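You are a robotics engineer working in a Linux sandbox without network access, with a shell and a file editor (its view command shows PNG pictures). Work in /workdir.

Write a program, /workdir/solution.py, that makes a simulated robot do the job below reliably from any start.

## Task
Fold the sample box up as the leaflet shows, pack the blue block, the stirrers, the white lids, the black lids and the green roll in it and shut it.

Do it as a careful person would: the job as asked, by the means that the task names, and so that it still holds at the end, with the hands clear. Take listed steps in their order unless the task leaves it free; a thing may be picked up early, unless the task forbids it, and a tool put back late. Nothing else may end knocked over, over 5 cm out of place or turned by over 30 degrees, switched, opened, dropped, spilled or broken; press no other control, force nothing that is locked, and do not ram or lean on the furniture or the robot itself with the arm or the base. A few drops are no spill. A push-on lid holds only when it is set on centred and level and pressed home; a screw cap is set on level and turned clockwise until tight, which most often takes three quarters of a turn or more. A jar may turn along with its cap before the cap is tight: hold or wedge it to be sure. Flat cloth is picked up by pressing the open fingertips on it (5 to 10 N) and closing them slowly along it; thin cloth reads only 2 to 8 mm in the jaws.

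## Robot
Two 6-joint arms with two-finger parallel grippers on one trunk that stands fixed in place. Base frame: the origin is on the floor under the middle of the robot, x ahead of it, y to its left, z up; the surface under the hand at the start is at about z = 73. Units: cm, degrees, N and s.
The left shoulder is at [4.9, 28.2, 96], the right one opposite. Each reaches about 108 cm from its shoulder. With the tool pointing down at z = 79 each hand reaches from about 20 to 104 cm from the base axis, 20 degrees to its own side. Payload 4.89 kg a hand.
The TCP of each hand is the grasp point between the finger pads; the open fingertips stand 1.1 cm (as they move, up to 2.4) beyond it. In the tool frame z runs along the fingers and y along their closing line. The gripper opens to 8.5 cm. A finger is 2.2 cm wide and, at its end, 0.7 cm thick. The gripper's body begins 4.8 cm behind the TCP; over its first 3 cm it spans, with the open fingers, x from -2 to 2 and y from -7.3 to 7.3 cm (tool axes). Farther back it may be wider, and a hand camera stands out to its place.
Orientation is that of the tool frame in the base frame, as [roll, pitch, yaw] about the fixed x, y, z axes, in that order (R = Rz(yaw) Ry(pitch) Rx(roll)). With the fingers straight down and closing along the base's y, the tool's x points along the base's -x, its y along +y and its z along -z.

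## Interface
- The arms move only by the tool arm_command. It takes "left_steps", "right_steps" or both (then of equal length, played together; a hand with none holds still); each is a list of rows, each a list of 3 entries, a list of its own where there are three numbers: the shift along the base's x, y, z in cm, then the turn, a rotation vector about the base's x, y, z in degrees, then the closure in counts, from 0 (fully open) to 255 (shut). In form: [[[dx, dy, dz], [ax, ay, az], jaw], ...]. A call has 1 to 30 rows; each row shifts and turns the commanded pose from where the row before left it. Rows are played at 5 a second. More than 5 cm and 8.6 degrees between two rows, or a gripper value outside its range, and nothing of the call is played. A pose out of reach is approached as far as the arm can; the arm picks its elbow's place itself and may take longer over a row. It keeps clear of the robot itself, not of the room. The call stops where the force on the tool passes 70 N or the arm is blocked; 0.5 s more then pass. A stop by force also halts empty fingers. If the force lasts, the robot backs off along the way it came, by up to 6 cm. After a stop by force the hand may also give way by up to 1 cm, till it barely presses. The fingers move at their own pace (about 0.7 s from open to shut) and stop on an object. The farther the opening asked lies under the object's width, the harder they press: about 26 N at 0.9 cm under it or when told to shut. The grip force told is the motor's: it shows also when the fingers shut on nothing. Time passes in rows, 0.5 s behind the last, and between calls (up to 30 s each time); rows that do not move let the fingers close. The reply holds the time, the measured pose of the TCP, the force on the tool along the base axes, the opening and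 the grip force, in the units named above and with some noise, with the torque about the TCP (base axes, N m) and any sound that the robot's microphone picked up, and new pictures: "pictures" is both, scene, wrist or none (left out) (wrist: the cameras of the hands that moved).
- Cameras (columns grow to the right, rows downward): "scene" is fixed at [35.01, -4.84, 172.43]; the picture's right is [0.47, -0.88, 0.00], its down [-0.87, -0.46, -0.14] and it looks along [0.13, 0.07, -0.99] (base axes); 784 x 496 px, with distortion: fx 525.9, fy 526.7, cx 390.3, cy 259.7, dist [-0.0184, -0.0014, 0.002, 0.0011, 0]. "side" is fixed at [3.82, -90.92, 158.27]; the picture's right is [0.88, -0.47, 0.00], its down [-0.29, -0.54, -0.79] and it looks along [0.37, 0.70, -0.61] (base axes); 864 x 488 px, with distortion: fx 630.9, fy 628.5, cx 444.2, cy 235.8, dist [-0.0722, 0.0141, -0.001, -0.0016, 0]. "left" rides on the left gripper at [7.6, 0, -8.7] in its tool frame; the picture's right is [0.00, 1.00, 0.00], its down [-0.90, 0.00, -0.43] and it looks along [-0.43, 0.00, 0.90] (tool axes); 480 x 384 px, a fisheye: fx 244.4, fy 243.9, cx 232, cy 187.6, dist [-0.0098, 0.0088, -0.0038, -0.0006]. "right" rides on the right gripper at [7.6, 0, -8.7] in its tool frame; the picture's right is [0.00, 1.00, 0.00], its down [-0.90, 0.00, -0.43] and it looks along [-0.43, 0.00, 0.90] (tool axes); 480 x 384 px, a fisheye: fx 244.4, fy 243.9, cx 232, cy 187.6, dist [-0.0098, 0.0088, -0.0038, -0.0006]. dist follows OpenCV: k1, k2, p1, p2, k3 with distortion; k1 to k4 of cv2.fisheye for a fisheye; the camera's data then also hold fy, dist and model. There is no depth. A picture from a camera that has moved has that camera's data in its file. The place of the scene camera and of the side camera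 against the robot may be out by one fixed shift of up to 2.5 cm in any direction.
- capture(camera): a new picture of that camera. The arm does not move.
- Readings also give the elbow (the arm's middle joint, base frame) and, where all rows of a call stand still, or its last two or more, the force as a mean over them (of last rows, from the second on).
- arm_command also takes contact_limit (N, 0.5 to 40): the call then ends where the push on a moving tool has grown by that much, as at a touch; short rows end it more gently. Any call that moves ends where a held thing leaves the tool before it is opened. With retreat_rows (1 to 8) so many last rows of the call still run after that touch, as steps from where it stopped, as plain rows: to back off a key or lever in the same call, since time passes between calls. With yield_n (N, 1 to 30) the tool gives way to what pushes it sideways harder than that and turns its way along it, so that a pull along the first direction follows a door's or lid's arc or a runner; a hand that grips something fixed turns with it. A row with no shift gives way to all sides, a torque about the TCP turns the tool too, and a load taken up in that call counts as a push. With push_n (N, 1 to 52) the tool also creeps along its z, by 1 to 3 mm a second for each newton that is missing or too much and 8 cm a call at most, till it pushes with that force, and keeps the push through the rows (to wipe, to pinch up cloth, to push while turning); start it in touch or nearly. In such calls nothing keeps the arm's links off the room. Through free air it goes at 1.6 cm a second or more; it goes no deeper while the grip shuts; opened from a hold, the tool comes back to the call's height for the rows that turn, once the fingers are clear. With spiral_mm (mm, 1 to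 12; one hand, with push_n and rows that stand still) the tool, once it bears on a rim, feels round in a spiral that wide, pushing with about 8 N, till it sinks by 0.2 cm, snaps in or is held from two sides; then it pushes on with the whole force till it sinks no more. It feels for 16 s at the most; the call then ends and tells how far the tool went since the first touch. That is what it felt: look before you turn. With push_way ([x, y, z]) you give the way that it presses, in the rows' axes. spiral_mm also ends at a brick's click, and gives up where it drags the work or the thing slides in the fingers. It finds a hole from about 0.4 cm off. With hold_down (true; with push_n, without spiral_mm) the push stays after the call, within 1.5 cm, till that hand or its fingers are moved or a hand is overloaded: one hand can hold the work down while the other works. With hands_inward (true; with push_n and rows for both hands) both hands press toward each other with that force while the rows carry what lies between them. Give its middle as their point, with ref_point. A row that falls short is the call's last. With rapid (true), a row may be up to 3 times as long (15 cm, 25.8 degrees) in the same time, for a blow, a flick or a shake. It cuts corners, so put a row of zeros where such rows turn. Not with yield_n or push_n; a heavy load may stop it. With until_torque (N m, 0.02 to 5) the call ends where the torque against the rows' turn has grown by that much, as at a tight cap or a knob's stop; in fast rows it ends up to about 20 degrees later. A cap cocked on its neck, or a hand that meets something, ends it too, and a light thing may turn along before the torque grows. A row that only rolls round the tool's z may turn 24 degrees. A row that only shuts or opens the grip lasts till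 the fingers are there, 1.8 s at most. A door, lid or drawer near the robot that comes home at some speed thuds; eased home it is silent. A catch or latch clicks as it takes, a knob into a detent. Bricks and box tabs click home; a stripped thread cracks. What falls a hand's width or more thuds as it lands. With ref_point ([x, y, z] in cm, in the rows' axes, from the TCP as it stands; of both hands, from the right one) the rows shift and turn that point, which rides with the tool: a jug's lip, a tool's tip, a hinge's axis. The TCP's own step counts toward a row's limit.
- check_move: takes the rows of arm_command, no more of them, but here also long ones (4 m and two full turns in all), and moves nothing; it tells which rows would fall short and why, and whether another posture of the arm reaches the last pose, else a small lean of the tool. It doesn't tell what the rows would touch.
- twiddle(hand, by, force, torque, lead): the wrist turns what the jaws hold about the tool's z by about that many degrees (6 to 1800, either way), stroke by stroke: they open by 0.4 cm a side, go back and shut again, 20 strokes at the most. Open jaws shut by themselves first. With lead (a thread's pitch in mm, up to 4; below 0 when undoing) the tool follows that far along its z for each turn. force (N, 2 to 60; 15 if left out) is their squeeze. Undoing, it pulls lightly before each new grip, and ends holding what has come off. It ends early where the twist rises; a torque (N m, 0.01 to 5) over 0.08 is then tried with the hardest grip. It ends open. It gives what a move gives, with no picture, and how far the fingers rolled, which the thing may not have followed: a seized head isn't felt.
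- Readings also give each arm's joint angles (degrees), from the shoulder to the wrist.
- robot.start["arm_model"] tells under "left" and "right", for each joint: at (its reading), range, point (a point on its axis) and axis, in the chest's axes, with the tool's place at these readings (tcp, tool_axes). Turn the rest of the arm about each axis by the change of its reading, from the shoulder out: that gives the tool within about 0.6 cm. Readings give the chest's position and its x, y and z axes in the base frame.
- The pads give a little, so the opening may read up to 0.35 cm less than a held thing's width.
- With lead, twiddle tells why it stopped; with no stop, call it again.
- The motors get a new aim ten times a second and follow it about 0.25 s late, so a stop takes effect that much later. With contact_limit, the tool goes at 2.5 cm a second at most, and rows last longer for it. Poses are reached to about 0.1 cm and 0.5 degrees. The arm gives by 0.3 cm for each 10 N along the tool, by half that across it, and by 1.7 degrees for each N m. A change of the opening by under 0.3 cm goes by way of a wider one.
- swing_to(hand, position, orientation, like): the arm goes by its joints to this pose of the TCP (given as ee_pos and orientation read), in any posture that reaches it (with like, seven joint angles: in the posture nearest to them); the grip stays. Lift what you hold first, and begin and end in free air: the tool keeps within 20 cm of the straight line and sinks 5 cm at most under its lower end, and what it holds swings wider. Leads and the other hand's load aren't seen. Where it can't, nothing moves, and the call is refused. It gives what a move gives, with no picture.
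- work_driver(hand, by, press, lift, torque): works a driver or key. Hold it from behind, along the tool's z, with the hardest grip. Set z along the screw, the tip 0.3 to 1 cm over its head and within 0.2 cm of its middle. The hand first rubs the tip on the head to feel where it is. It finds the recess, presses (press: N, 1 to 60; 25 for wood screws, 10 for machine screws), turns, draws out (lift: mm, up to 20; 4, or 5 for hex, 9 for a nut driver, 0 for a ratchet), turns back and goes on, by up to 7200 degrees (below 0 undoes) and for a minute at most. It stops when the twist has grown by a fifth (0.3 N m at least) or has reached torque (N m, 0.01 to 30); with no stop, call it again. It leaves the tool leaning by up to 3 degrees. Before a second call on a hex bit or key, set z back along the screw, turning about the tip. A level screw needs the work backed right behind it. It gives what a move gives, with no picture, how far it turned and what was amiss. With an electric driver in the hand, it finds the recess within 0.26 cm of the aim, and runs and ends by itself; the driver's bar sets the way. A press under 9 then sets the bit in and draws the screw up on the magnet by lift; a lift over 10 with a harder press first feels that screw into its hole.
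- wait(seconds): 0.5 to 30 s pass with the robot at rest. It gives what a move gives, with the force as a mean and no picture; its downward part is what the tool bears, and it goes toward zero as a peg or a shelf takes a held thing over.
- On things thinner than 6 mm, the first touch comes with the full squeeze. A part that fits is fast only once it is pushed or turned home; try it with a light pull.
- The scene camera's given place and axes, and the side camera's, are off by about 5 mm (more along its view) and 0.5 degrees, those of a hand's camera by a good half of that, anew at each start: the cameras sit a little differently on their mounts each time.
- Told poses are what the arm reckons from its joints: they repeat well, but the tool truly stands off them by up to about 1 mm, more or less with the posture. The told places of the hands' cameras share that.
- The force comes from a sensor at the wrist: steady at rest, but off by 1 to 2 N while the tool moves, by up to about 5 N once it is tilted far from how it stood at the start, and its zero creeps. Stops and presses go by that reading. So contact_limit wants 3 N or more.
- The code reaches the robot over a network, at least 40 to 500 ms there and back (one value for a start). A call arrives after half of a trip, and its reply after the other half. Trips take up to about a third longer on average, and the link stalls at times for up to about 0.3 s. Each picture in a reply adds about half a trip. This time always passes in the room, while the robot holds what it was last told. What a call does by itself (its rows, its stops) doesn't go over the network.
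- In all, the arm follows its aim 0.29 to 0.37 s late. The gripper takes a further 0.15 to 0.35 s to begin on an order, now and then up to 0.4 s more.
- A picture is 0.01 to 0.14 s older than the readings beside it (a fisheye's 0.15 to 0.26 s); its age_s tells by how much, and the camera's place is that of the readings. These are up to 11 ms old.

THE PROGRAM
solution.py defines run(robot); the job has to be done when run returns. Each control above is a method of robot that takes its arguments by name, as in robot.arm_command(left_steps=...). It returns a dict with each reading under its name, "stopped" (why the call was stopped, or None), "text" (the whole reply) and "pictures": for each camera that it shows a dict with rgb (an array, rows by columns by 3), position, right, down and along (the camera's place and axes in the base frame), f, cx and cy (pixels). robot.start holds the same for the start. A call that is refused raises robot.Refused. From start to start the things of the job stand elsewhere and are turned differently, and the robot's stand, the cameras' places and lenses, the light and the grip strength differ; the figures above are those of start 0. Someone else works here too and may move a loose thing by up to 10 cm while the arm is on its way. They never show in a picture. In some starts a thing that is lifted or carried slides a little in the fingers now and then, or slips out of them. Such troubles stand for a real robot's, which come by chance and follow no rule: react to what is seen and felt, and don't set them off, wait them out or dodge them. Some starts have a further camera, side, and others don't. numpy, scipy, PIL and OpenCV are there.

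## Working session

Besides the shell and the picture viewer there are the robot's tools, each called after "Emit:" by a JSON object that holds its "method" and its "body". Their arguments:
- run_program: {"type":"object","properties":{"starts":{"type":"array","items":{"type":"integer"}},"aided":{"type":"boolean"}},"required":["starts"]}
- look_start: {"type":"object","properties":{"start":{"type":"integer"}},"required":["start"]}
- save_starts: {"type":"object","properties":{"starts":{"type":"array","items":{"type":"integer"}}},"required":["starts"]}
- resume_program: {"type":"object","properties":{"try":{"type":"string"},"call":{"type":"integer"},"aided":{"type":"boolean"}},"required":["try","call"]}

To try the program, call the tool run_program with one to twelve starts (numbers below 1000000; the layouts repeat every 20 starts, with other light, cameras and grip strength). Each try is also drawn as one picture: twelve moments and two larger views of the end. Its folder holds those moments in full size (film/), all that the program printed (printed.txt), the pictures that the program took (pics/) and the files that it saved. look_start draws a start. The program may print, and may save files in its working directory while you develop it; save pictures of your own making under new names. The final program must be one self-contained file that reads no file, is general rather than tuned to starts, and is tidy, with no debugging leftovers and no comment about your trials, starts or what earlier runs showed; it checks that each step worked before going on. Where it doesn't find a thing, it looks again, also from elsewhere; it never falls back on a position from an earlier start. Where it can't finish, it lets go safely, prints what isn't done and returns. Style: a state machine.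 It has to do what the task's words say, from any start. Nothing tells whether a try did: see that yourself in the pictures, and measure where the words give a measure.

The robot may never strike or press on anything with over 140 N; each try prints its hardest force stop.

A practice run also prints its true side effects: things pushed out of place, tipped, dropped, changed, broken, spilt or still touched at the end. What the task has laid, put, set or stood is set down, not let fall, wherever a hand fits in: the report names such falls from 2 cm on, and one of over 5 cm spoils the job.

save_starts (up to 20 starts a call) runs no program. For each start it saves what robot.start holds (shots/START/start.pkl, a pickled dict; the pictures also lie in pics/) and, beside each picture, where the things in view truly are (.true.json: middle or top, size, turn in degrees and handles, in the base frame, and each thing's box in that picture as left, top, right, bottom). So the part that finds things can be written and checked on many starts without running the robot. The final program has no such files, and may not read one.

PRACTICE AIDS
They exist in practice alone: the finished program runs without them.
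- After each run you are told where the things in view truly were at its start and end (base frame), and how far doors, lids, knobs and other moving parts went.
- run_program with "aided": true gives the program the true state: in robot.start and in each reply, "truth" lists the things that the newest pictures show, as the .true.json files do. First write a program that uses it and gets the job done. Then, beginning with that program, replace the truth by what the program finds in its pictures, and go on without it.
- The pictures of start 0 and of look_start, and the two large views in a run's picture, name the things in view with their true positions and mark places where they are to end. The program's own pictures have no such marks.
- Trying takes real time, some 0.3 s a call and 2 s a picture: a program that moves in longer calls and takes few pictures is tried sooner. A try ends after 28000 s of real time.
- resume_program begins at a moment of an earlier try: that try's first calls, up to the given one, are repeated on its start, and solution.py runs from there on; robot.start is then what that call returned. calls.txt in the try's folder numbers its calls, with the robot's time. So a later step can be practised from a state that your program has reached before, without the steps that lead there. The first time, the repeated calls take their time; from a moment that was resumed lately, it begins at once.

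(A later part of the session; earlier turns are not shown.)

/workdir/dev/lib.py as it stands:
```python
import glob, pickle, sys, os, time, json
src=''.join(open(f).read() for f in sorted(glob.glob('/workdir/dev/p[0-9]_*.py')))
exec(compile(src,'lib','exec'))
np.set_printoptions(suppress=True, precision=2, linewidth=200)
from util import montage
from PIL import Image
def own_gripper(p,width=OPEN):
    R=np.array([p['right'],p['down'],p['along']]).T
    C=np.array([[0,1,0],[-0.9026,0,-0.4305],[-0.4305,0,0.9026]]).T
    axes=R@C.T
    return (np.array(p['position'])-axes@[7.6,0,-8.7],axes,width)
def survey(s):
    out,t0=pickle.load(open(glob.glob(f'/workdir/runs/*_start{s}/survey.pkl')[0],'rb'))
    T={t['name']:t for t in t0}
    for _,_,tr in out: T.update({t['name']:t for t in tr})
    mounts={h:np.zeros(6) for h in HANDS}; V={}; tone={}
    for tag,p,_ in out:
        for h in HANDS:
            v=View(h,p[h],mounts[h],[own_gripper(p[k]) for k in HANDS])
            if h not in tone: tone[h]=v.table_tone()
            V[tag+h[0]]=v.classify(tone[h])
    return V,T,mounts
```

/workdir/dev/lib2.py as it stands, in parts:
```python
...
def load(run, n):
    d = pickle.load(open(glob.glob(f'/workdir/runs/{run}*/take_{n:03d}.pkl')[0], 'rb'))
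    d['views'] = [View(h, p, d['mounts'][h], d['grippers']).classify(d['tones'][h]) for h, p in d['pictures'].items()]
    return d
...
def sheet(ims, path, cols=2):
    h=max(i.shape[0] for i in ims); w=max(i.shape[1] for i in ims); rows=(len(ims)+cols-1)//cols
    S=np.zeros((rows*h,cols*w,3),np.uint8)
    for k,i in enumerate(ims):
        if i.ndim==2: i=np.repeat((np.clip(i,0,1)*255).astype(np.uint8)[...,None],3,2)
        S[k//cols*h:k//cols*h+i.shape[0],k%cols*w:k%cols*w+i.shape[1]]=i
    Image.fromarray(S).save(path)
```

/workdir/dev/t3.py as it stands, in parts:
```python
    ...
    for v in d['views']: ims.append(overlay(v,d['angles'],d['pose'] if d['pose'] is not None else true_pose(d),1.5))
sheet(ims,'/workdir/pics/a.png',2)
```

```bash
cd /workdir; cat > S <<'EOF'
#!/bin/bash
# S run from to : log between calls
d=$(ls -d /workdir/runs/$1* | tail -1)
awk -v a=$2 -v b=$3 '{ if (match($0,/^  \[[0-9]+\]/)) n=substr($0,4,RLENGTH-4)+0; if (n>=a && n<=b) print }' $d/log.txt | sed -e 's/ (the readings are from after the stop)//; s/; the commanded pose is now the measured one//; s/ tilt0//; s/ w8.5[0-9]//g' | grep -v "${4:-XXXX}" | cut -c1-200
EOF
chmod +x S; ./S 027_start4 69 200 'SEE left\|fit T.*share 0\.[0-7]'
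```

```text
  [69] SEE right box[42.6, 1.3, 73.1] yaw0.0 RS=81 LS=81 RFE=82 LFE=82 RBE=-33 LBE=-35 FW=22
    fit T [42.56  1.2   0.3 ] share 0.82 err [-0.04 -0.1   0.3 ] RS=82 LS=81 FW=21
    crease FW 18..28
    fit T [42.58  1.24  0.14] share 0.85 err [-0.02 -0.06  0.14] RS=83 LS=82 FW=22
== FOLD roll the front wall over (after call 69, cpu 7)
  [70] t=150.1 | L 3.31,1.45,5.36 F-0,1,0 | R -15.14,-2.00,15.84 F-0,0,-0 
  [71] t=152.8 cl | L 3.29,1.42,0.60 F-0,1,3 
  [72] t=154.4 press | L 3.27,1.36,0.54 F-7,5,29 
  [73] SEE right box[42.7, 1.3, 73.1] yaw0.0 RS=81 LS=81 RFE=82 LFE=82 RBE=-33 LBE=-35 FW=22
    fit T [42.54  1.2   0.2 ] share 0.94 err [-0.16 -0.1   0.2 ] RS=82 LS=83 FW=22
  [74] t=161.6 | l 28N | R -8.96,-2.01,7.28 F-2,3,5 
  [75] t=165.3 | l 28N | R -6.10,-2.02,0.53 F2,1,2 w4.03 
  [76] t=168.1 | l 32N | R -7.17,-2.05,0.73 F11,2,-10 w0.91 
  [77] t=169.5 | l 30N | R -7.20,-2.03,0.55 F9,-1,-3 w0.91 
  [78] t=173.7 | l 29N | R -7.10,-2.10,6.89 F-2,1,-1 w0.00 
  [79] t=176.1 | l 29N | R -7.04,-2.11,5.04 F-1,-3,17 w0.00 heard: click, click
== CHECK_FOLD roll the front wall over (after call 79, cpu 8)
  [80] t=180.9 | L 4.86,7.48,15.83 F0,-0,-0 | R 4.95,-7.63,15.77 F-0,0,-0 
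  [82] SEE right box[42.7, 1.2, 73.1] yaw0.0 RS=89 LS=89 RFE=90 LFE=90 RBE=-33 LBE=-34 WT=81 IW=98
    fit T [42.61  1.31 -0.11] share 0.93 err [-0.09  0.11 -0.11] 
    fit T [42.64  1.27 -0.04] share 0.84 err [-0.06  0.07 -0.04] RS=89 LS=85 FW=45 WT=40 IW=30
    crease FW 88..90
    fit T [42.62  1.33 -0.19] share 0.93 err [-0.08  0.13 -0.19] 
== FOLD fold the right back ear in (after call 82, cpu 8)
  [83] t=185.9 | L -0.21,2.17,5.38 F0,0,1 | R 8.96,-16.81,15.81 F-1,-0,-0 w5.04 
  [84] t=188.6 cl | L -0.17,2.18,0.82 F0,1,8 
  [85] t=190.2 press | L -0.19,2.21,0.54 F-0,1,24 
  [86] SEE right box[42.7, 1.2, 73.1] yaw0.0 RS=89 LS=89 RFE=90 LFE=90 LBE=-34 FW=90 WT=88 IW=91
    fit T [42.6   1.3  -0.09] share 0.95 err [-0.1   0.1  -0.09] 
  [87] t=195.8 | l 25N | R 4.14,-8.94,2.37 F-0,1,-0 w2.24 
  [88] t=198.8 | l 25N | R 7.85,-8.73,7.78 F-1,0,-0 w5.04 
== CHECK_FOLD fold the right back ear in (after call 88, cpu 9)
  [89] t=203.6 | L 4.85,7.44,15.86 F0,-0,0 | R 4.83,-7.65,15.81 F-0,0,-0 
  [91] SEE right box[42.7, 1.2, 73.1] yaw0.0 RS=89 LS=89 RFE=90 LFE=90 RBE=85 LBE=-34 WT=91 IW=88
    fit T [42.62  1.28 -0.1 ] share 0.88 err [-0.08  0.08 -0.1 ] 
    fit T [42.62  1.28 -0.1 ] share 0.82 err [-0.08  0.08 -0.1 ] 
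    crease RBE 72..90
    fit T [42.62  1.27 -0.09] share 0.88 err [-0.08  0.07 -0.09] 
== FOLD fold the left back ear in (after call 91, cpu 9)
  [92] t=208.4 | L 9.07,16.79,15.85 F0,0,0 w5.04 | R -0.09,-2.41,5.44 F-1,0,-1 
  [93] t=211.1 cl | R -0.10,-2.41,0.74 F-1,-0,4 
  [94] t=212.7 press | R -0.04,-2.36,0.52 F-2,-3,24 
    fit T [42.61  1.29 -0.08] share 0.81 err [-0.09  0.09 -0.08] 
  [96] t=218.3 | L 4.22,8.90,2.33 F0,-0,-0 w2.24 | r 24N 
  [97] t=221.3 | L 7.89,8.72,7.89 F1,-0,-0 w5.04 | r 25N 
== CHECK_FOLD fold the left back ear in (after call 97, cpu 9)
  [98] t=226.1 | L 4.93,7.56,15.86 F1,0,-0 | R 4.98,-7.51,15.81 F-0,0,1 
  [100] SEE right box[42.7, 1.2, 73.1] yaw0.0 RS=89 LS=89 RFE=90 LFE=90 RBE=85 LBE=85 WT=91 IW=88
    fit T [42.6   1.31 -0.16] share 0.85 err [-0.1   0.11 -0.16] 
    crease LBE 74..92
    fit T [42.6   1.32 -0.2 ] share 0.85 err [-0.1   0.12 -0.2 ] 
== MAKE_ROOM lift the back wall (after call 100, cpu 10)
  [101] t=229.1 | L 0.44,0.05,5.36 F0,0,0 | R 4.94,-16.04,15.79 F-1,1,-1 
  [102] t=231.8 cl | L 0.44,0.03,0.54 F-0,1,0 
  [103] t=233.3 press | L 0.45,0.02,0.39 F-5,4,30 
  [104] SEE right box[42.7, 1.2, 73.1] yaw0.0 RS=89 LS=89 LFE=90 RBE=85 LBE=85 FW=89 WT=91 IW=88
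    fit T [42.63  1.33 -0.17] share 0.98 err [-0.07  0.13 -0.17] 
  [105] t=235.0 | L -0.32,0.06,0.47 F-1,1,3 stops so far: 1, the hardest at 70 N stopped in row 5 (left hand): the force on the tool passed its limit at 70 N
!! Failed stopped in row 5 (left hand): the force on the tool passed its limit at 70 N
== RECOVER lift the back wall (after call 105, cpu 10)
  [106] t=238.0 | L -0.27,0.02,15.99 F0,0,-0 stops so far: 1, the hardest at 70 N
  [107] t=240.0 | R 4.91,-16.06,15.97 F-1,-0,-0 stops so far: 1, the hardest at 70 N
== SURVEY lift the back wall (after call 107, cpu 10)
  [108] t=242.6 | L 7.34,17.62,33.95 F0,-0,-0 | R 7.45,-20.35,34.02 F-1,1,-1 stops so far: 1, the hardest at 70 N
  [110] SEE right box[42.0, 1.3, 73.1] yaw0.0 RS=89 LS=89 RFE=90 LFE=90 RBE=84 LBE=85 WT=92
    fit L [41.87  1.42 -0.47] share 0.95 err [-0.13  0.12 -0.47] 
== MAKE_ROOM lift the back wall (after call 110, cpu 10)
  [111] t=246.1 | L 0.57,-0.02,5.42 F-0,-0,1 | R 4.95,-15.93,16.03 F-1,0,-0 stops so far: 1, the hardest at 70 N
  [112] t=248.8 cl | L 0.52,-0.04,0.63 F0,0,0 stops so far: 1, the hardest at 70 N
  [113] t=250.4 press | L 0.55,-0.04,0.39 F-6,4,31 stops so far: 1, the hardest at 70 N
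  [114] SEE right box[42.0, 1.3, 73.1] yaw0.0 RS=89 LS=89 LFE=90 RBE=84 LBE=85 FW=89 WT=92 IW=87
    fit T [41.89  1.42 -0.38] share 0.96 err [-0.11  0.12 -0.38] 
  [115] t=252.0 | L -0.07,-0.05,0.46 F-1,1,2 stops so far: 2, the hardest at 70 N stopped in row 5 (left hand): the force on the tool passed its limit at 70 N
!! Failed stopped in row 5 (left hand): the force on the tool passed its limit at 70 N
== RECOVER lift the back wall (after call 115, cpu 10)
  [116] t=255.0 | L -0.07,-0.03,15.97 F-0,1,-0 stops so far: 2, the hardest at 70 N
  [117] t=256.9 | R 4.90,-15.94,16.04 F-0,0,0 stops so far: 2, the hardest at 70 N
== SURVEY lift the back wall (after call 117, cpu 10)
  [118] t=259.5 | L 8.01,17.61,33.96 F0,0,-0 | R 8.18,-20.35,34.03 F-1,-0,0 stops so far: 2, the hardest at 70 N
  [120] SEE right box[41.4, 1.3, 73.1] yaw0.0 RS=89 LS=89 RFE=90 LFE=90 RBE=84 LBE=84 WT=92
    fit L [41.3   1.47 -0.65] share 0.97 err [-0.1   0.17 -0.65] 
== FOLD lift the back wall (after call 120, cpu 11)
  [121] t=263.0 | L 12.00,11.96,15.97 F-0,0,0 | R 2.93,-1.75,5.54 F-0,0,0 stops so far: 2, the hardest at 70 N
  [122] t=265.7 cl | R 2.99,-1.73,0.67 F-1,1,-1 stops so far: 2, the hardest at 70 N
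  [123] t=267.2 press | R 2.99,-1.75,0.38 F-10,-4,45 w8.61 stops so far: 2, the hardest at 70 N
    fit T [41.33  1.44 -0.73] share 0.89 err [-0.07  0.14 -0.73] 
  [125] t=270.3 | L 11.25,11.36,8.98 F-0,1,0 w0.65 | r 50N stops so far: 2, the hardest at 70 N
  [126] t=272.8 | L 11.37,10.61,0.04 F1,21,3 w0.65 | r 51N stops so far: 2, the hardest at 70 N
  [127] t=277.0 | L 9.52,16.62,3.78 F0,-0,-0 w0.65 | r 48N stops so far: 2, the hardest at 70 N
== CHECK_FOLD lift the back wall (after call 127, cpu 11)
  [128] t=278.3 | L 9.52,16.63,6.92 F-0,1,0 w0.65 | R 2.97,-1.75,2.84 F-1,1,-1 stops so far: 2, the hardest at 70 N stopped in row 4 (right hand): the held thing left the tool
  [129] t=280.8 | L 4.93,7.48,15.92 F0,1,-0 | R 4.98,-7.50,15.90 F-0,1,0 stops so far: 2, the hardest at 70 N
  [131] SEE right box[41.6, 1.2, 73.1] yaw-1.0 RS=89 LS=89 RFE=90 LFE=90 RBE=85 LBE=85 WT=92 IW=87 BW=11
    fit T [41.39  1.28 -1.02] share 0.90 err [-0.21  0.08 -0.02] BW=10
    crease BW 6..34
    fit T [41.41  1.26 -1.04] share 0.91 err [-0.19  0.06 -0.04] BW=10
== FOLD raise the back wall (after call 131, cpu 11)
  [132] t=285.1 | L 23.90,6.93,17.88 F0,1,-0 | R 0.04,-4.02,5.44 F-0,0,-1 stops so far: 2, the hardest at 70 N
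  [133] t=288.0 cl | R 0.02,-4.04,0.86 F0,0,1 stops so far: 2, the hardest at 70 N stopped in row 2 (right hand): the force on the tool changed by as much as was asked; the commanded pose now lies on 
  [134] t=289.6 press | R 0.05,-4.03,0.63 F-3,-1,23 stops so far: 2, the hardest at 70 N
    fit T [41.53  1.23 -1.04] share 0.92 err [ 0.03  0.03 -0.04] BW=10
  [136] t=296.6 | L 9.31,5.06,20.82 F0,1,0 w0.00 | r 25N stops so far: 2, the hardest at 70 N
  [137] t=301.0 | L 29.72,5.00,20.03 F-0,0,-0 w0.00 | r 25N stops so far: 2, the hardest at 70 N
== CHECK_FOLD raise the back wall (after call 137, cpu 12)
  [138] t=304.6 | L 5.05,7.53,16.10 F0,1,-0 | R 4.99,-7.55,15.91 F-1,0,1 stops so far: 2, the hardest at 70 N
  [140] SEE right box[41.5, 1.2, 73.1] yaw-1.0 RS=90 LS=90 RBE=85 LBE=85 WT=93 BW=32
    fit T [41.41  1.29 -0.87] share 0.86 err [-0.09  0.09  0.13] BW=32
    crease BW 26..40
    fit T [41.39  1.3  -0.84] share 0.87 err [-0.11  0.1   0.16] BW=33
== FOLD fold the right wing up (after call 140, cpu 12)
  [141] t=308.1 | L 9.24,2.00,6.20 F0,0,1 | R 20.79,-15.02,15.97 F-0,0,0 stops so far: 2, the hardest at 70 N
  [142] t=311.3 cl | L 11.44,1.99,0.73 F-0,0,2 stops so far: 2, the hardest at 70 N
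  [143] t=312.9 press | L 11.43,1.99,0.34 F-9,3,42 w8.61 stops so far: 2, the hardest at 70 N
  [144] SEE right box[41.6, 1.2, 73.1] yaw-1.0 RS=90 LS=90 RBE=84 LBE=84
    fit T [41.43  1.31 -0.66] share 0.94 err [-0.17  0.11  0.34] 
  [145] t=315.9 | l 47N | R 20.78,-15.05,8.95 F-1,1,1 w0.00 stops so far: 2, the hardest at 70 N
  [146] t=318.5 | l 47N | R 20.84,-14.21,0.01 F-2,-13,5 w0.00 stops so far: 2, the hardest at 70 N
  [147] t=325.2 | l 46N | R 20.85,-7.64,0.65 F-1,0,4 w0.00 stops so far: 2, the hardest at 70 N
  [148] t=327.2 | l 46N | R 20.79,-12.66,7.93 F-1,1,0 w0.00 stops so far: 2, the hardest at 70 N
== CHECK_FOLD fold the right wing up (after call 148, cpu 12)
  [149] t=331.3 | L 4.93,7.53,15.68 F0,0,-0 | R 5.07,-7.53,15.84 F-0,1,-1 w8.48 stops so far: 2, the hardest at 70 N
  [151] SEE right box[41.6, 1.2, 73.1] yaw0.0 RS=90 LS=90 RFE=90 LFE=90 RBE=84 LBE=84 WT=93 IW=86 BW=3
    crease BW 0..8
    crease RW 74..120
    fit T [41.47  1.27 -0.6 ] share 0.90 err [-0.13  0.07 -0.6 ] BW=3 RW=91
== FOLD fold the left wing up (after call 151, cpu 13)
  [152] t=334.8 | L 20.71,15.00,15.69 F-0,0,-0 | R 9.18,-1.95,6.11 F-1,0,0 w8.48 stops so far: 2, the hardest at 70 N
  [153] t=338.0 cl | R 11.37,-2.02,0.55 F-0,1,1 w8.48 stops so far: 2, the hardest at 70 N
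  [154] t=339.6 press | R 11.40,-2.02,0.39 F-9,-3,43 stops so far: 2, the hardest at 70 N
    fit T [41.5   1.31 -0.68] share 0.94 err [-0.1   0.11 -0.68] RW=91
  [156] t=342.6 | L 20.66,15.06,8.68 F-0,0,0 w0.00 | r 47N stops so far: 2, the hardest at 70 N
  [157] t=345.2 | L 20.79,14.23,0.02 F0,17,10 w0.00 | r 46N stops so far: 2, the hardest at 70 N
  [158] t=352.0 | L 20.77,7.80,0.58 F-1,7,10 w0.00 | r 46N stops so far: 2, the hardest at 70 N
  [159] t=354.0 | L 20.69,12.67,7.69 F0,1,-0 w0.00 | r 46N stops so far: 2, the hardest at 70 N
== CHECK_FOLD fold the left wing up (after call 159, cpu 13)
  [160] t=358.1 | L 4.83,7.52,15.71 F0,0,-0 w8.48 | R 4.93,-7.37,15.70 F-0,-0,1 w8.48 stops so far: 2, the hardest at 70 N
  [162] SEE right box[41.7, 1.2, 73.1] yaw0.0 RS=90 LS=90 RFE=90 LFE=90 RBE=84 LBE=84 WT=93 IW=86 BW=3
    fit T [41.52  1.27 -0.72] share 0.81 err [-0.18  0.07 -0.72] BW=3 RW=89
    crease BW 0..8
    crease LW 74..120
    fit T [41.51  1.26 -0.75] share 0.88 err [-0.19  0.06 -0.75] BW=3 RW=90 LW=90
== FOLD fold the lid's flap up (after call 162, cpu 14)
  [163] t=363.1 | L 28.84,4.49,17.71 F-0,0,-0 w8.48 | R 9.14,-1.95,5.88 F-0,-0,0 w8.48 stops so far: 2, the hardest at 70 N
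  [164] t=366.3 cl | R 11.28,-2.01,0.48 F-1,-0,4 stops so far: 2, the hardest at 70 N
  [165] t=367.9 press | R 11.30,-2.01,0.39 F-10,-4,43 stops so far: 2, the hardest at 70 N
    fit T [41.69  1.29 -0.65] share 0.90 err [-0.01  0.09 -0.65] RW=91 LW=90
  [167] t=371.1 | L 32.20,4.45,8.78 F-0,1,-0 w0.00 | r 46N stops so far: 2, the hardest at 70 N
  [168] t=373.7 | L 31.65,4.53,0.02 F13,1,4 w0.00 | r 46N stops so far: 2, the hardest at 70 N
  [169] t=380.5 | L 25.61,4.45,1.72 F4,0,2 w0.00 | r 46N stops so far: 2, the hardest at 70 N
  [170] t=382.3 | L 30.01,4.43,7.77 F0,1,-0 w0.00 | r 46N stops so far: 2, the hardest at 70 N
== CHECK_FOLD fold the lid's flap up (after call 170, cpu 14)
  [171] t=388.0 | L 4.89,7.43,15.64 F0,1,-0 | R 4.89,-7.39,15.59 F-0,0,0 w8.48 stops so far: 2, the hardest at 70 N
  [173] SEE right box[41.7, 1.2, 73.1] yaw0.0 RS=90 LS=90 RFE=90 LFE=90 RBE=84 LBE=84 WT=93 IW=86 BW=3
    crease BW 0..8
    crease FLAP 92..96
    fit T [41.58  1.26 -0.75] share 0.81 err [-0.12  0.06 -0.75] BW=6 RW=92 LW=91 FLAP=87
== PACK pack the blue block (after call 173, cpu 15)
  [174] t=391.1 | R -0.10,-25.87,18.57 F-1,0,0 w8.48 stops so far: 2, the hardest at 70 N
  [175] check ok
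  [176] t=394.6 | L 20.49,20.90,7.77 F0,1,1 stops so far: 2, the hardest at 70 N
    spot blue block r1.8 seen [ 62.15  21.98 -31.02] err [ 0.05 -0.02] -0
  [178] check ok
  [179] t=396.3 | L 20.22,20.90,2.75 F0,1,0 w6.45 stops so far: 2, the hardest at 70 N
  [180] t=398.1 cl | L 20.24,20.94,0.29 F-0,0,0 w6.45 stops so far: 2, the hardest at 70 N
  [181] t=399.8 | L 20.24,20.90,0.34 F-0,0,-0 w4.00 stops so far: 2, the hardest at 70 N
  [182] t=401.0 | L 20.23,20.91,2.94 F-0,0,-1 w4.00 stops so far: 2, the hardest at 70 N
  [183] t=403.2 | L 0.96,17.47,2.95 F0,1,-0 w4.00 stops so far: 2, the hardest at 70 N
  [184] t=405.2 | L 0.97,17.46,2.95 F0,1,-1 w4.00 stops so far: 2, the hardest at 70 N
  [186] t=406.5 | L 0.94,17.46,5.95 F0,1,-1 w4.00 stops so far: 2, the hardest at 70 N
    fit L [ 38.3    1.87 -48.05] share 0.05 err [ -3.4    0.67 -48.05] BW=6 RW=91 LW=90 FLAP=87
  [187] t=407.8 | L 0.81,17.47,6.37 F0,1,-1 w4.00 stops so far: 2, the hardest at 70 N
  [188] t=408.8 | L 1.00,17.46,5.94 F0,0,-0 w4.00 stops so far: 2, the hardest at 70 N
  [189] t=411.6 cl | L 0.93,17.45,1.70 F0,0,2 w4.00 stops so far: 2, the hardest at 70 N stopped in row 2 (left hand): the force on the tool changed by as much as was asked; the commanded pose now lie
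!! Failed the blue block met something on its way down
== RECOVER pack the blue block (after call 189, cpu 15)
  [190] t=414.4 | L 0.93,17.45,16.00 F-0,0,-0 w6.01 stops so far: 2, the hardest at 70 N
  [191] t=416.4 | R -0.11,-25.89,18.59 F-1,0,-0 w8.48 stops so far: 2, the hardest at 70 N
== SURVEY pack the blue block (after call 191, cpu 15)
  [192] t=420.1 | L 8.26,17.97,33.89 F0,0,-0 w8.48 | R 8.70,-20.11,34.04 F-1,1,0 w8.48 stops so far: 2, the hardest at 70 N
  [194] SEE right box[41.7, 1.2, 73.1] yaw0.0 RS=90 LS=90 RFE=90 LFE=90 RBE=84 LBE=84 WT=93 RW=92 LW=93
    fit L [41.55  1.35 -1.  ] share 0.90 err [-0.15  0.15 -1.  ] BW=3 RW=95 LW=93 FLAP=84
    spot blue block r42 seen [42.65 18.63 -2.89] err [-0.15 -0.07] -1
== CHECK_PACK pack the blue block (after call 194, cpu 16)
  [195] t=423.6 | L 5.05,7.65,15.86 F0,1,0 w8.48 | R 4.99,-7.45,16.10 F-1,-0,0 w8.48 stops so far: 2, the hardest at 70 N
  [197] SEE right box[41.7, 1.2, 73.1] yaw0.0 RS=90 LS=90 RFE=90 LFE=90 RBE=84 LBE=84 WT=93 IW=86 BW=3
    fit T [41.57  1.3  -0.91] share 0.85 err [-0.13  0.1  -0.91] BW=6 RW=92 LW=90 FLAP=84
    spot blue block r1.8 seen [42.8  18.58 -2.26] err [ 0.   -0.12] -0
    spot blue block r1.8 seen [42.83 18.58 -2.29] err [ 0.03 -0.12] -0
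== PACK pack the blue block (after call 197, cpu 16)
  [198] t=426.1 | R 0.00,-25.93,19.03 F-1,0,1 w8.48 stops so far: 2, the hardest at 70 N
  [199] check ok
  [200] t=430.5 | L 1.00,17.43,7.89 F0,1,0 w8.48 stops so far: 2, the hardest at 70 N
```

```bash
cd /workdir && sed -i 's/s\/ w8.5\[0-9\]\/\/g/s\/ w8.[45][0-9]\/\/g; s\/ stops so far: [0-9]*, the hardest at [0-9]* N\/\/; s\/the force on the tool changed by as much as was asked.*\/TOUCH\/; s\/ RS=.. LS=.. RFE=90 LFE=90\/\//' S && ./S 027_start4 201 420 'SEE\|fit T\|check ok\|fit L' | grep -v "^  \[.*| R.*| \|^  \[.*L.*| R" | head -150
```

```text
    spot blue block r1.8 seen [42.79 18.73 -1.87] err [-0.01  0.03] 0
  [203] t=432.4 | L 1.03,17.58,2.90 F0,1,1 w6.40
  [204] t=433.9 cl | L 1.01,17.57,1.70 F0,1,1 w6.40 stopped in row 1 (left hand): TOUCH
!! Failed the fingers met something beside the blue block
== RECOVER pack the blue block (after call 204, cpu 17)
  [205] t=436.7 | L 0.96,17.58,15.94 F0,1,-0
  [206] t=438.6 | R 0.03,-25.92,19.05 F-1,0,1
== SURVEY pack the blue block (after call 206, cpu 17)
== CHECK_PACK pack the blue block (after call 209, cpu 17)
    spot blue block r1.8 seen [42.82 18.59 -3.16] err [ 0.02 -0.11] -1
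    spot blue block r1.8 seen [42.82 18.62 -2.03] err [ 0.02 -0.08] -0
== PACK pack the blue block (after call 212, cpu 17)
  [213] t=447.9 | R -0.09,-26.01,18.94 F-1,0,1
  [215] t=452.4 | L 0.96,17.40,7.99 F0,1,0
    spot blue block r1.8 seen [42.82 18.74 -2.23] err [0.02 0.04] -0
  [218] t=454.2 | L 0.97,17.46,2.96 F0,1,0 w6.40
  [219] t=455.8 cl | L 1.03,17.45,1.68 F0,-0,2 w6.40 stopped in row 1 (left hand): TOUCH
!! Failed the fingers met something beside the blue block
== RECOVER pack the blue block (after call 219, cpu 17)
  [220] t=458.5 | L 0.95,17.47,16.02 F0,0,-0
  [221] t=460.5 | R -0.07,-26.03,18.97 F-1,0,1
== SURVEY pack the blue block (after call 221, cpu 17)
== CHECK_PACK pack the blue block (after call 224, cpu 18)
    spot blue block r1.8 seen [42.83 18.6  -3.29] err [ 0.03 -0.1 ] -1
    spot blue block r1.8 seen [42.82 18.59 -2.99] err [ 0.02 -0.11] -1
== PACK pack the blue block (after call 227, cpu 18)
  [228] t=469.6 | R 0.03,-25.95,19.01 F-2,1,0
  [230] t=474.1 | L 0.99,17.35,8.01 F0,1,0
    spot blue block r1.8 seen [42.81 18.73 -2.05] err [0.01 0.03] -0
  [233] t=475.7 | L 0.92,17.44,3.03 F-0,1,0 w4.91
  [234] t=477.5 cl | L 0.94,17.46,0.57 F0,1,0 w4.91
  [235] t=479.2 | L 0.92,17.45,0.65 F-0,1,0 w4.00
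  [236] t=480.4 | L 0.97,17.44,3.27 F-0,1,-0 w4.00
  [237] t=481.4 | L 0.94,17.45,3.25 F-0,0,-0 w4.00
  [238] t=482.8 | L 0.94,17.45,3.25 F0,1,-1 w4.00
  [240] t=484.1 | L 0.91,17.51,6.22 F-0,1,-0 w4.00
  [241] t=486.6 | L 3.28,-4.22,6.22 F0,1,0 w4.00
  [242] t=489.6 cl | L 3.38,-4.22,0.92 F-1,2,6 w4.00
  [243] t=493.2 | L 3.37,-4.21,8.49 F-0,1,-0 w4.68
== CHECK_PACK pack the blue block (after call 243, cpu 18)
    spot blue block r1.8 seen [44.78 -2.93 -2.  ] err [-0.02  0.07] 0
    spot blue block r1.8 seen [44.78 -2.93 -2.  ] err [-0.02  0.07] 0
== PACK pack the stirrers (after call 246, cpu 19)
  [247] t=500.0 | L 0.04,25.90,18.86 F0,0,0
  [249] t=505.3 | R -13.52,-21.96,8.11 F-1,1,0
    spot stirrers r1.8 seen [ 27.56 -20.45 -33.2 ] err [-0.24  0.15] 1
  [252] t=506.9 | R -13.64,-21.87,3.19 F-0,0,-0 w4.68
  [253] t=508.7 cl | R -13.61,-21.86,0.66 F-1,1,0 w4.68
  [254] t=510.5 | R -13.61,-21.87,0.63 F-2,0,0 w2.31
  [255] t=511.7 | R -13.62,-21.87,3.21 F-1,0,-0 w2.31
  [256] t=513.2 | R -4.96,-17.47,3.23 F-1,-0,0 w2.31
  [257] t=518.4 | R -4.95,-17.47,3.24 F-1,1,-0 w2.31
  [259] t=519.8 | R -4.97,-17.49,6.27 F-1,0,-0 w2.16
  [260] t=520.9 | R -4.74,-16.14,6.33 F-1,-0,0 w1.27 stopped in row 3 (right hand): the held thing left the tool
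!! Failed stopped in row 3 (right hand): the held thing left the tool
== RECOVER pack the stirrers (after call 260, cpu 19)
  [261] t=522.9 | L 0.04,25.97,18.85 F0,1,0
  [262] t=525.5 | R -4.86,-16.57,15.96 F-1,1,0 w4.29
== SURVEY pack the stirrers (after call 262, cpu 19)
    spot stirrers r12 seen [ 36.21 -15.93 -55.58] err [-0.09 -0.03] 0
== CHECK_PACK pack the stirrers (after call 265, cpu 19)
    spot stirrers r1.8 seen [ 36.18 -15.75 -55.93] err [-0.12  0.15] 0
    spot stirrers r1.8 seen [ 36.19 -15.75 -55.16] err [-0.11  0.15] 1
== PACK pack the stirrers (after call 268, cpu 20)
  [269] t=533.3 | L -0.04,25.91,18.98 F0,1,-0
  [271] t=539.2 | R -5.17,-17.31,8.06 F-1,0,-0
    spot stirrers r1.8 seen [ 36.08 -15.69 -55.93] err [-0.22  0.21] 0
  [274] t=540.8 | R -5.25,-17.25,3.09 F-1,1,0 w4.73
  [275] t=542.6 cl | R -5.29,-17.26,0.59 F-1,1,-0 w4.73
  [276] t=544.4 | R -5.28,-17.25,0.60 F0,0,0 w2.29
  [277] t=545.6 | R -5.31,-17.27,3.15 F-1,0,-1 w2.29
  [278] t=546.5 | R -5.03,-17.68,3.19 F-1,0,-0 w2.29
  [279] t=552.5 | R -5.03,-17.70,3.18 F-1,0,0 w1.33 stopped in row 25 (right hand): the held thing left the tool
!! Failed stopped in row 25 (right hand): the held thing left the tool
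== RECOVER pack the stirrers (after call 279, cpu 20)
  [280] t=554.5 | L -0.02,25.93,18.98 F-0,1,0
  [281] t=557.3 | R -5.03,-17.70,16.03 F-1,0,-0 w4.32
== SURVEY pack the stirrers (after call 281, cpu 20)
== CHECK_PACK pack the stirrers (after call 284, cpu 20)
    spot stirrers r1.8 seen [ 36.03 -16.01 -73.65] err [-0.17  0.19] 0
    spot stirrers r1.8 seen [ 36.06 -16.18 106.71] err [-0.14  0.02] 1
== PACK pack the stirrers (after call 287, cpu 20)
  [288] t=565.2 | L -0.01,26.07,18.99 F-0,0,0
  [290] t=567.8 | R -5.21,-17.56,8.06 F-0,0,-1
    spot stirrers r1.8 seen [ 36.13 -16.31 105.91] err [-0.07 -0.11] -0
  [293] t=569.5 | R -5.16,-17.68,3.07 F-1,-0,1 w4.73
  [294] t=571.2 cl | R -5.11,-17.64,0.59 F-0,1,1 w4.73
  [295] t=573.0 | R -5.15,-17.66,0.59 F-0,1,1 w2.31
  [296] t=574.2 | R -5.18,-17.66,3.16 F-1,0,0 w2.31
  [297] t=575.2 | R -5.02,-17.52,3.17 F-1,-0,0 w2.31
  [298] t=576.9 | R -5.03,-17.52,3.16 F-1,-0,1 w2.31
  [300] t=578.3 | R -5.01,-17.51,6.19 F-1,0,-0 w2.31
  [301] t=580.6 | R -2.26,2.60,6.16 F-1,1,0 w2.31
  [302] t=583.5 cl | R -2.22,2.63,0.84 F-2,0,4 w2.31
  [303] t=586.1 | R -2.20,2.62,8.55 F-1,1,0 w2.99
== CHECK_PACK pack the stirrers (after call 303, cpu 21)
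    spot stirrers r1.8 seen [ 39.33   4.05 110.44] err [0.03 0.05] -8
    spot stirrers r1.8 seen [ 39.35   4.05 -69.83] err [0.05 0.05] -8
== PACK pack the white lids (after call 306, cpu 21)
  [307] t=591.4 | R 0.04,-25.94,19.05 F-1,1,0
  [309] t=595.2 | L -15.06,20.61,8.07 F0,1,1
    spot white lids r1.8 seen [26.57 22.04 -0.  ] err [-0.23  0.04]
  [312] t=597.1 | L -15.33,20.57,3.07 F0,1,1 w7.80
  [313] t=598.9 cl | L -15.38,20.58,0.57 F-0,1,1 w7.80
  [314] t=600.7 | L -15.37,20.59,0.73 F-0,1,-0 w5.36
  [315] t=601.9 | L -15.35,20.57,3.36 F-0,0,-0 w5.36
  [316] t=603.6 | L -5.01,17.58,3.33 F-0,1,1 w5.36
  [317] t=605.8 | L -5.01,17.58,3.32 F-0,1,0 w5.36
  [319] t=607.1 | L -5.00,17.59,6.34 F-0,1,-0 w5.36
  [320] t=609.7 | L -3.25,-3.41,6.31 F-0,1,-0 w5.36
  [321] t=612.6 cl | L -3.26,-3.51,1.88 F0,-0,2 w5.36 stopped in row 2 (left hand): TOUCH
  [322] t=613.8 | L -3.21,-3.40,6.73 F0,1,0 w5.36
  [323] t=616.2 | L -4.88,17.60,6.22 F-0,0,-0 w5.36
  [324] t=619.3 cl | L -4.74,17.62,0.74 F1,1,7 w5.36
  [325] t=622.7 | L -4.99,17.62,8.46 F0,1,0 w6.11
!! Failed the white lids met something on its way down
== RECOVER pack the white lids (after call 325, cpu 21)
  [326] t=625.3 | L -4.99,17.74,15.91 F-0,0,-0
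  [327] t=627.2 | R 0.05,-25.93,19.02 F-1,0,0
== SURVEY pack the white lids (after call 327, cpu 21)
== CHECK_PACK pack the white lids (after call 330, cpu 22)
    spot white lids r1.8 seen [37.4  18.93 -0.  ] err [ 0.1  -0.07]
    spot white lids r1.8 seen [37.33 18.98 -0.  ] err [ 0.03 -0.02]
== PACK pack the white lids (after call 333, cpu 22)
  [334] t=636.7 | R -0.05,-25.87,18.92 F-1,1,1
  [336] t=641.3 | L -4.58,17.68,8.11 F0,0,1
    spot white lids r1.8 seen [37.27 18.98 -0.  ] err [-0.03 -0.02]
  [339] t=643.6 | L -4.59,17.64,3.09 F0,1,0 w7.85
  [340] t=645.4 cl | L -4.54,17.63,0.61 F-0,1,1 w7.85
  [341] t=647.9 | L -4.58,17.65,0.74 F0,1,-0 w5.33
  [342] t=649.1 | L -4.59,17.64,3.34 F0,1,0 w5.33
  [343] t=650.0 | L -4.58,17.52,3.34 F0,1,0 w5.33
  [344] t=651.8 | L -4.58,17.52,3.34 F-0,0,-0 w5.33
  [346] t=653.4 | L -4.57,17.53,6.34 F-0,0,0 w5.33
  [347] t=655.9 | L -3.25,-3.41,6.29 F0,1,0 w5.33
  [348] t=658.8 cl | L -3.16,-3.46,0.95 F0,1,3 w5.33
  [349] t=662.0 | L -3.20,-3.45,8.61 F-0,1,0 w6.08
== CHECK_PACK pack the white lids (after call 349, cpu 22)
    spot white lids r1.8 seen [38.49 -2.22 -0.  ] err [ 0.09 -0.12]
    spot white lids r1.8 seen [38.49 -2.2  -0.  ] err [ 0.09 -0.1 ]
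== PACK pack the black lids (after call 352, cpu 23)
  [353] t=669.0 | L 0.05,25.99,19.10 F0,-0,0
  [355] t=673.6 | R 6.34,-27.33,7.98 F-1,1,0
    spot black lids r1.8 seen [ 47.33 -26.15  -0.  ] err [-0.37  0.05]
  [358] t=675.3 | R 6.13,-27.36,3.01 F-0,0,-0 w7.85
  [359] t=677.1 cl | R 6.13,-27.33,0.51 F-1,1,1 w7.85
  [360] t=679.6 | R 6.12,-27.33,0.64 F-0,0,0 w5.33
  [361] t=680.8 | R 6.12,-27.34,3.23 F-1,1,0 w5.33
  [362] t=682.3 | R 0.99,-17.53,3.24 F-0,0,0 w5.33
  [363] t=684.9 | R 1.00,-17.53,3.23 F-0,0,0 w5.33
```

```bash
cd /workdir/dev && grep -h "SEE" ../runs/027_start4/log.txt | awk '{print $1,$3}' | tr '\n' ' ' | cut -c500-1500; cat > t5.py <<'EOF'
from lib2 import *
ims=[]
for a in sys.argv[1:]:
    run,n=a.split(':'); d=load(run,int(n))
    for v in d['views']:
        im=np.ascontiguousarray(v.picture['rgb']).copy(); im=(255*(im/255.)**0.75).astype(np.uint8); cv2.putText(im,a+v.name[0],(4,16),0,0.5,(255,255,0),1,cv2.LINE_AA); ims.append(im)
sheet(ims,'/workdir/pics/a.png',3)
EOF
python3 t5.py 027_start4:177 027_start4:185 027_start4:201
```

```text
5] left [161] left [162] right [166] left [172] left [173] right [177] left [185] left [193] left [194] right [196] left [197] right [201] left [208] left [209] right [211] left [212] right [216] left [223] left [224] right [226] left [227] right [231] left [239] left [245] left [246] right [250] right [258] right [264] left [265] right [267] left [268] right [272] right [283] left [284] right [286] left [287] right [291] right [299] right [305] left [306] right [310] left [318] left [329] left [330] right [332] left [333] right [337] left [345] left [351] left [352] right [356] right [364] right [373] left [374] right [376] left [377] right [381] right [389] right [398] left [399] right [401] left [402] right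 [406] right [414] right [423] left [424] right [426] left [427] right [431] right [439] right [448] left [449] right [451] left [452] right 
```

View /workdir/pics/a.png

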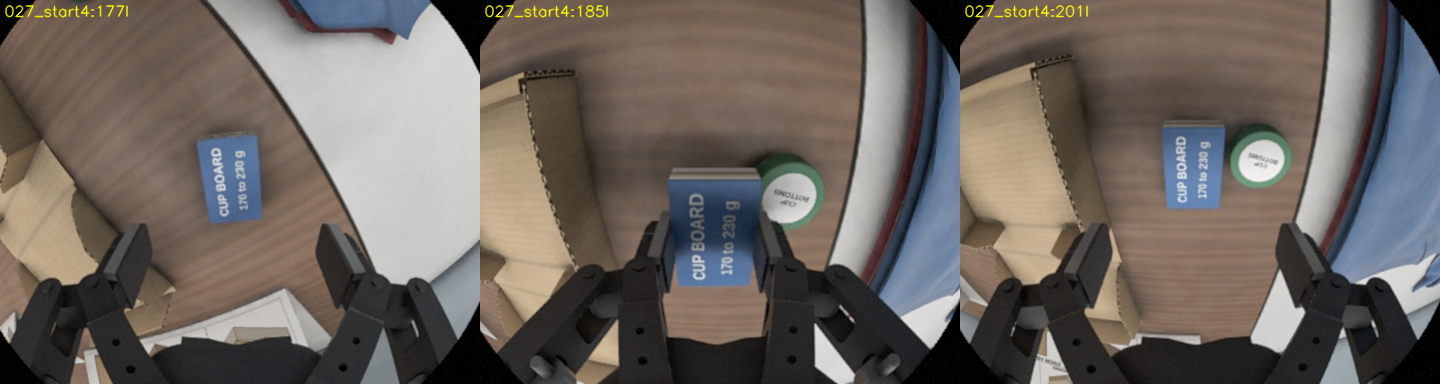

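```bash
cd /workdir/dev && python3 t5.py 027_start4:250 027_start4:258 027_start4:299 027_start4:318 027_start4:345 027_start4:364 027_start4:306 027_start4:352; grep -n "left the tool\|TOUCH\|as much as" ../runs/027_start4/log.txt | tail -3 | cut -c1-400;  grep -n "heard" ../runs/027_start*/log.txt | cut -c1-190
```

```text
451:  [279] t=552.5 | R -5.03,-17.70,3.18 F-1,0,0 w1.33 stops so far: 2, the hardest at 70 N stopped in row 25 (right hand): the held thing left the tool; the commanded pose is now the measured one
452:!! Failed stopped in row 25 (right hand): the held thing left the tool; the commanded pose is now the measured one
511:  [321] t=612.6 cl | L -3.26,-3.51,1.88 F0,-0,2 w5.36 stops so far: 2, the hardest at 70 N stopped in row 2 (left hand): the force on the tool changed by as much as was asked; the commanded pose now lies on the row's line, as far along as the tool got
../runs/027_start10/log.txt:139:  [79] t=172.2 | l 30N | R -6.69,-1.95,4.94 F-1,-3,15 w0.00 heard: click, click stops so far: 1, the hardest at 70 N
../runs/027_start13/log.txt:144:  [94] t=219.8 | L -6.92,1.96,4.98 F-1,0,15 w0.00 | r 28N heard: click, click
../runs/027_start4/log.txt:127:  [79] t=176.1 | l 29N | R -7.04,-2.11,5.04 F-1,-3,17 w0.00 heard: click, click
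../runs/027_start7/log.txt:128:  [80] t=182.7 | L -6.59,-1.85,4.76 F7,-3,20 w0.00 | r 29N heard: click, click
```

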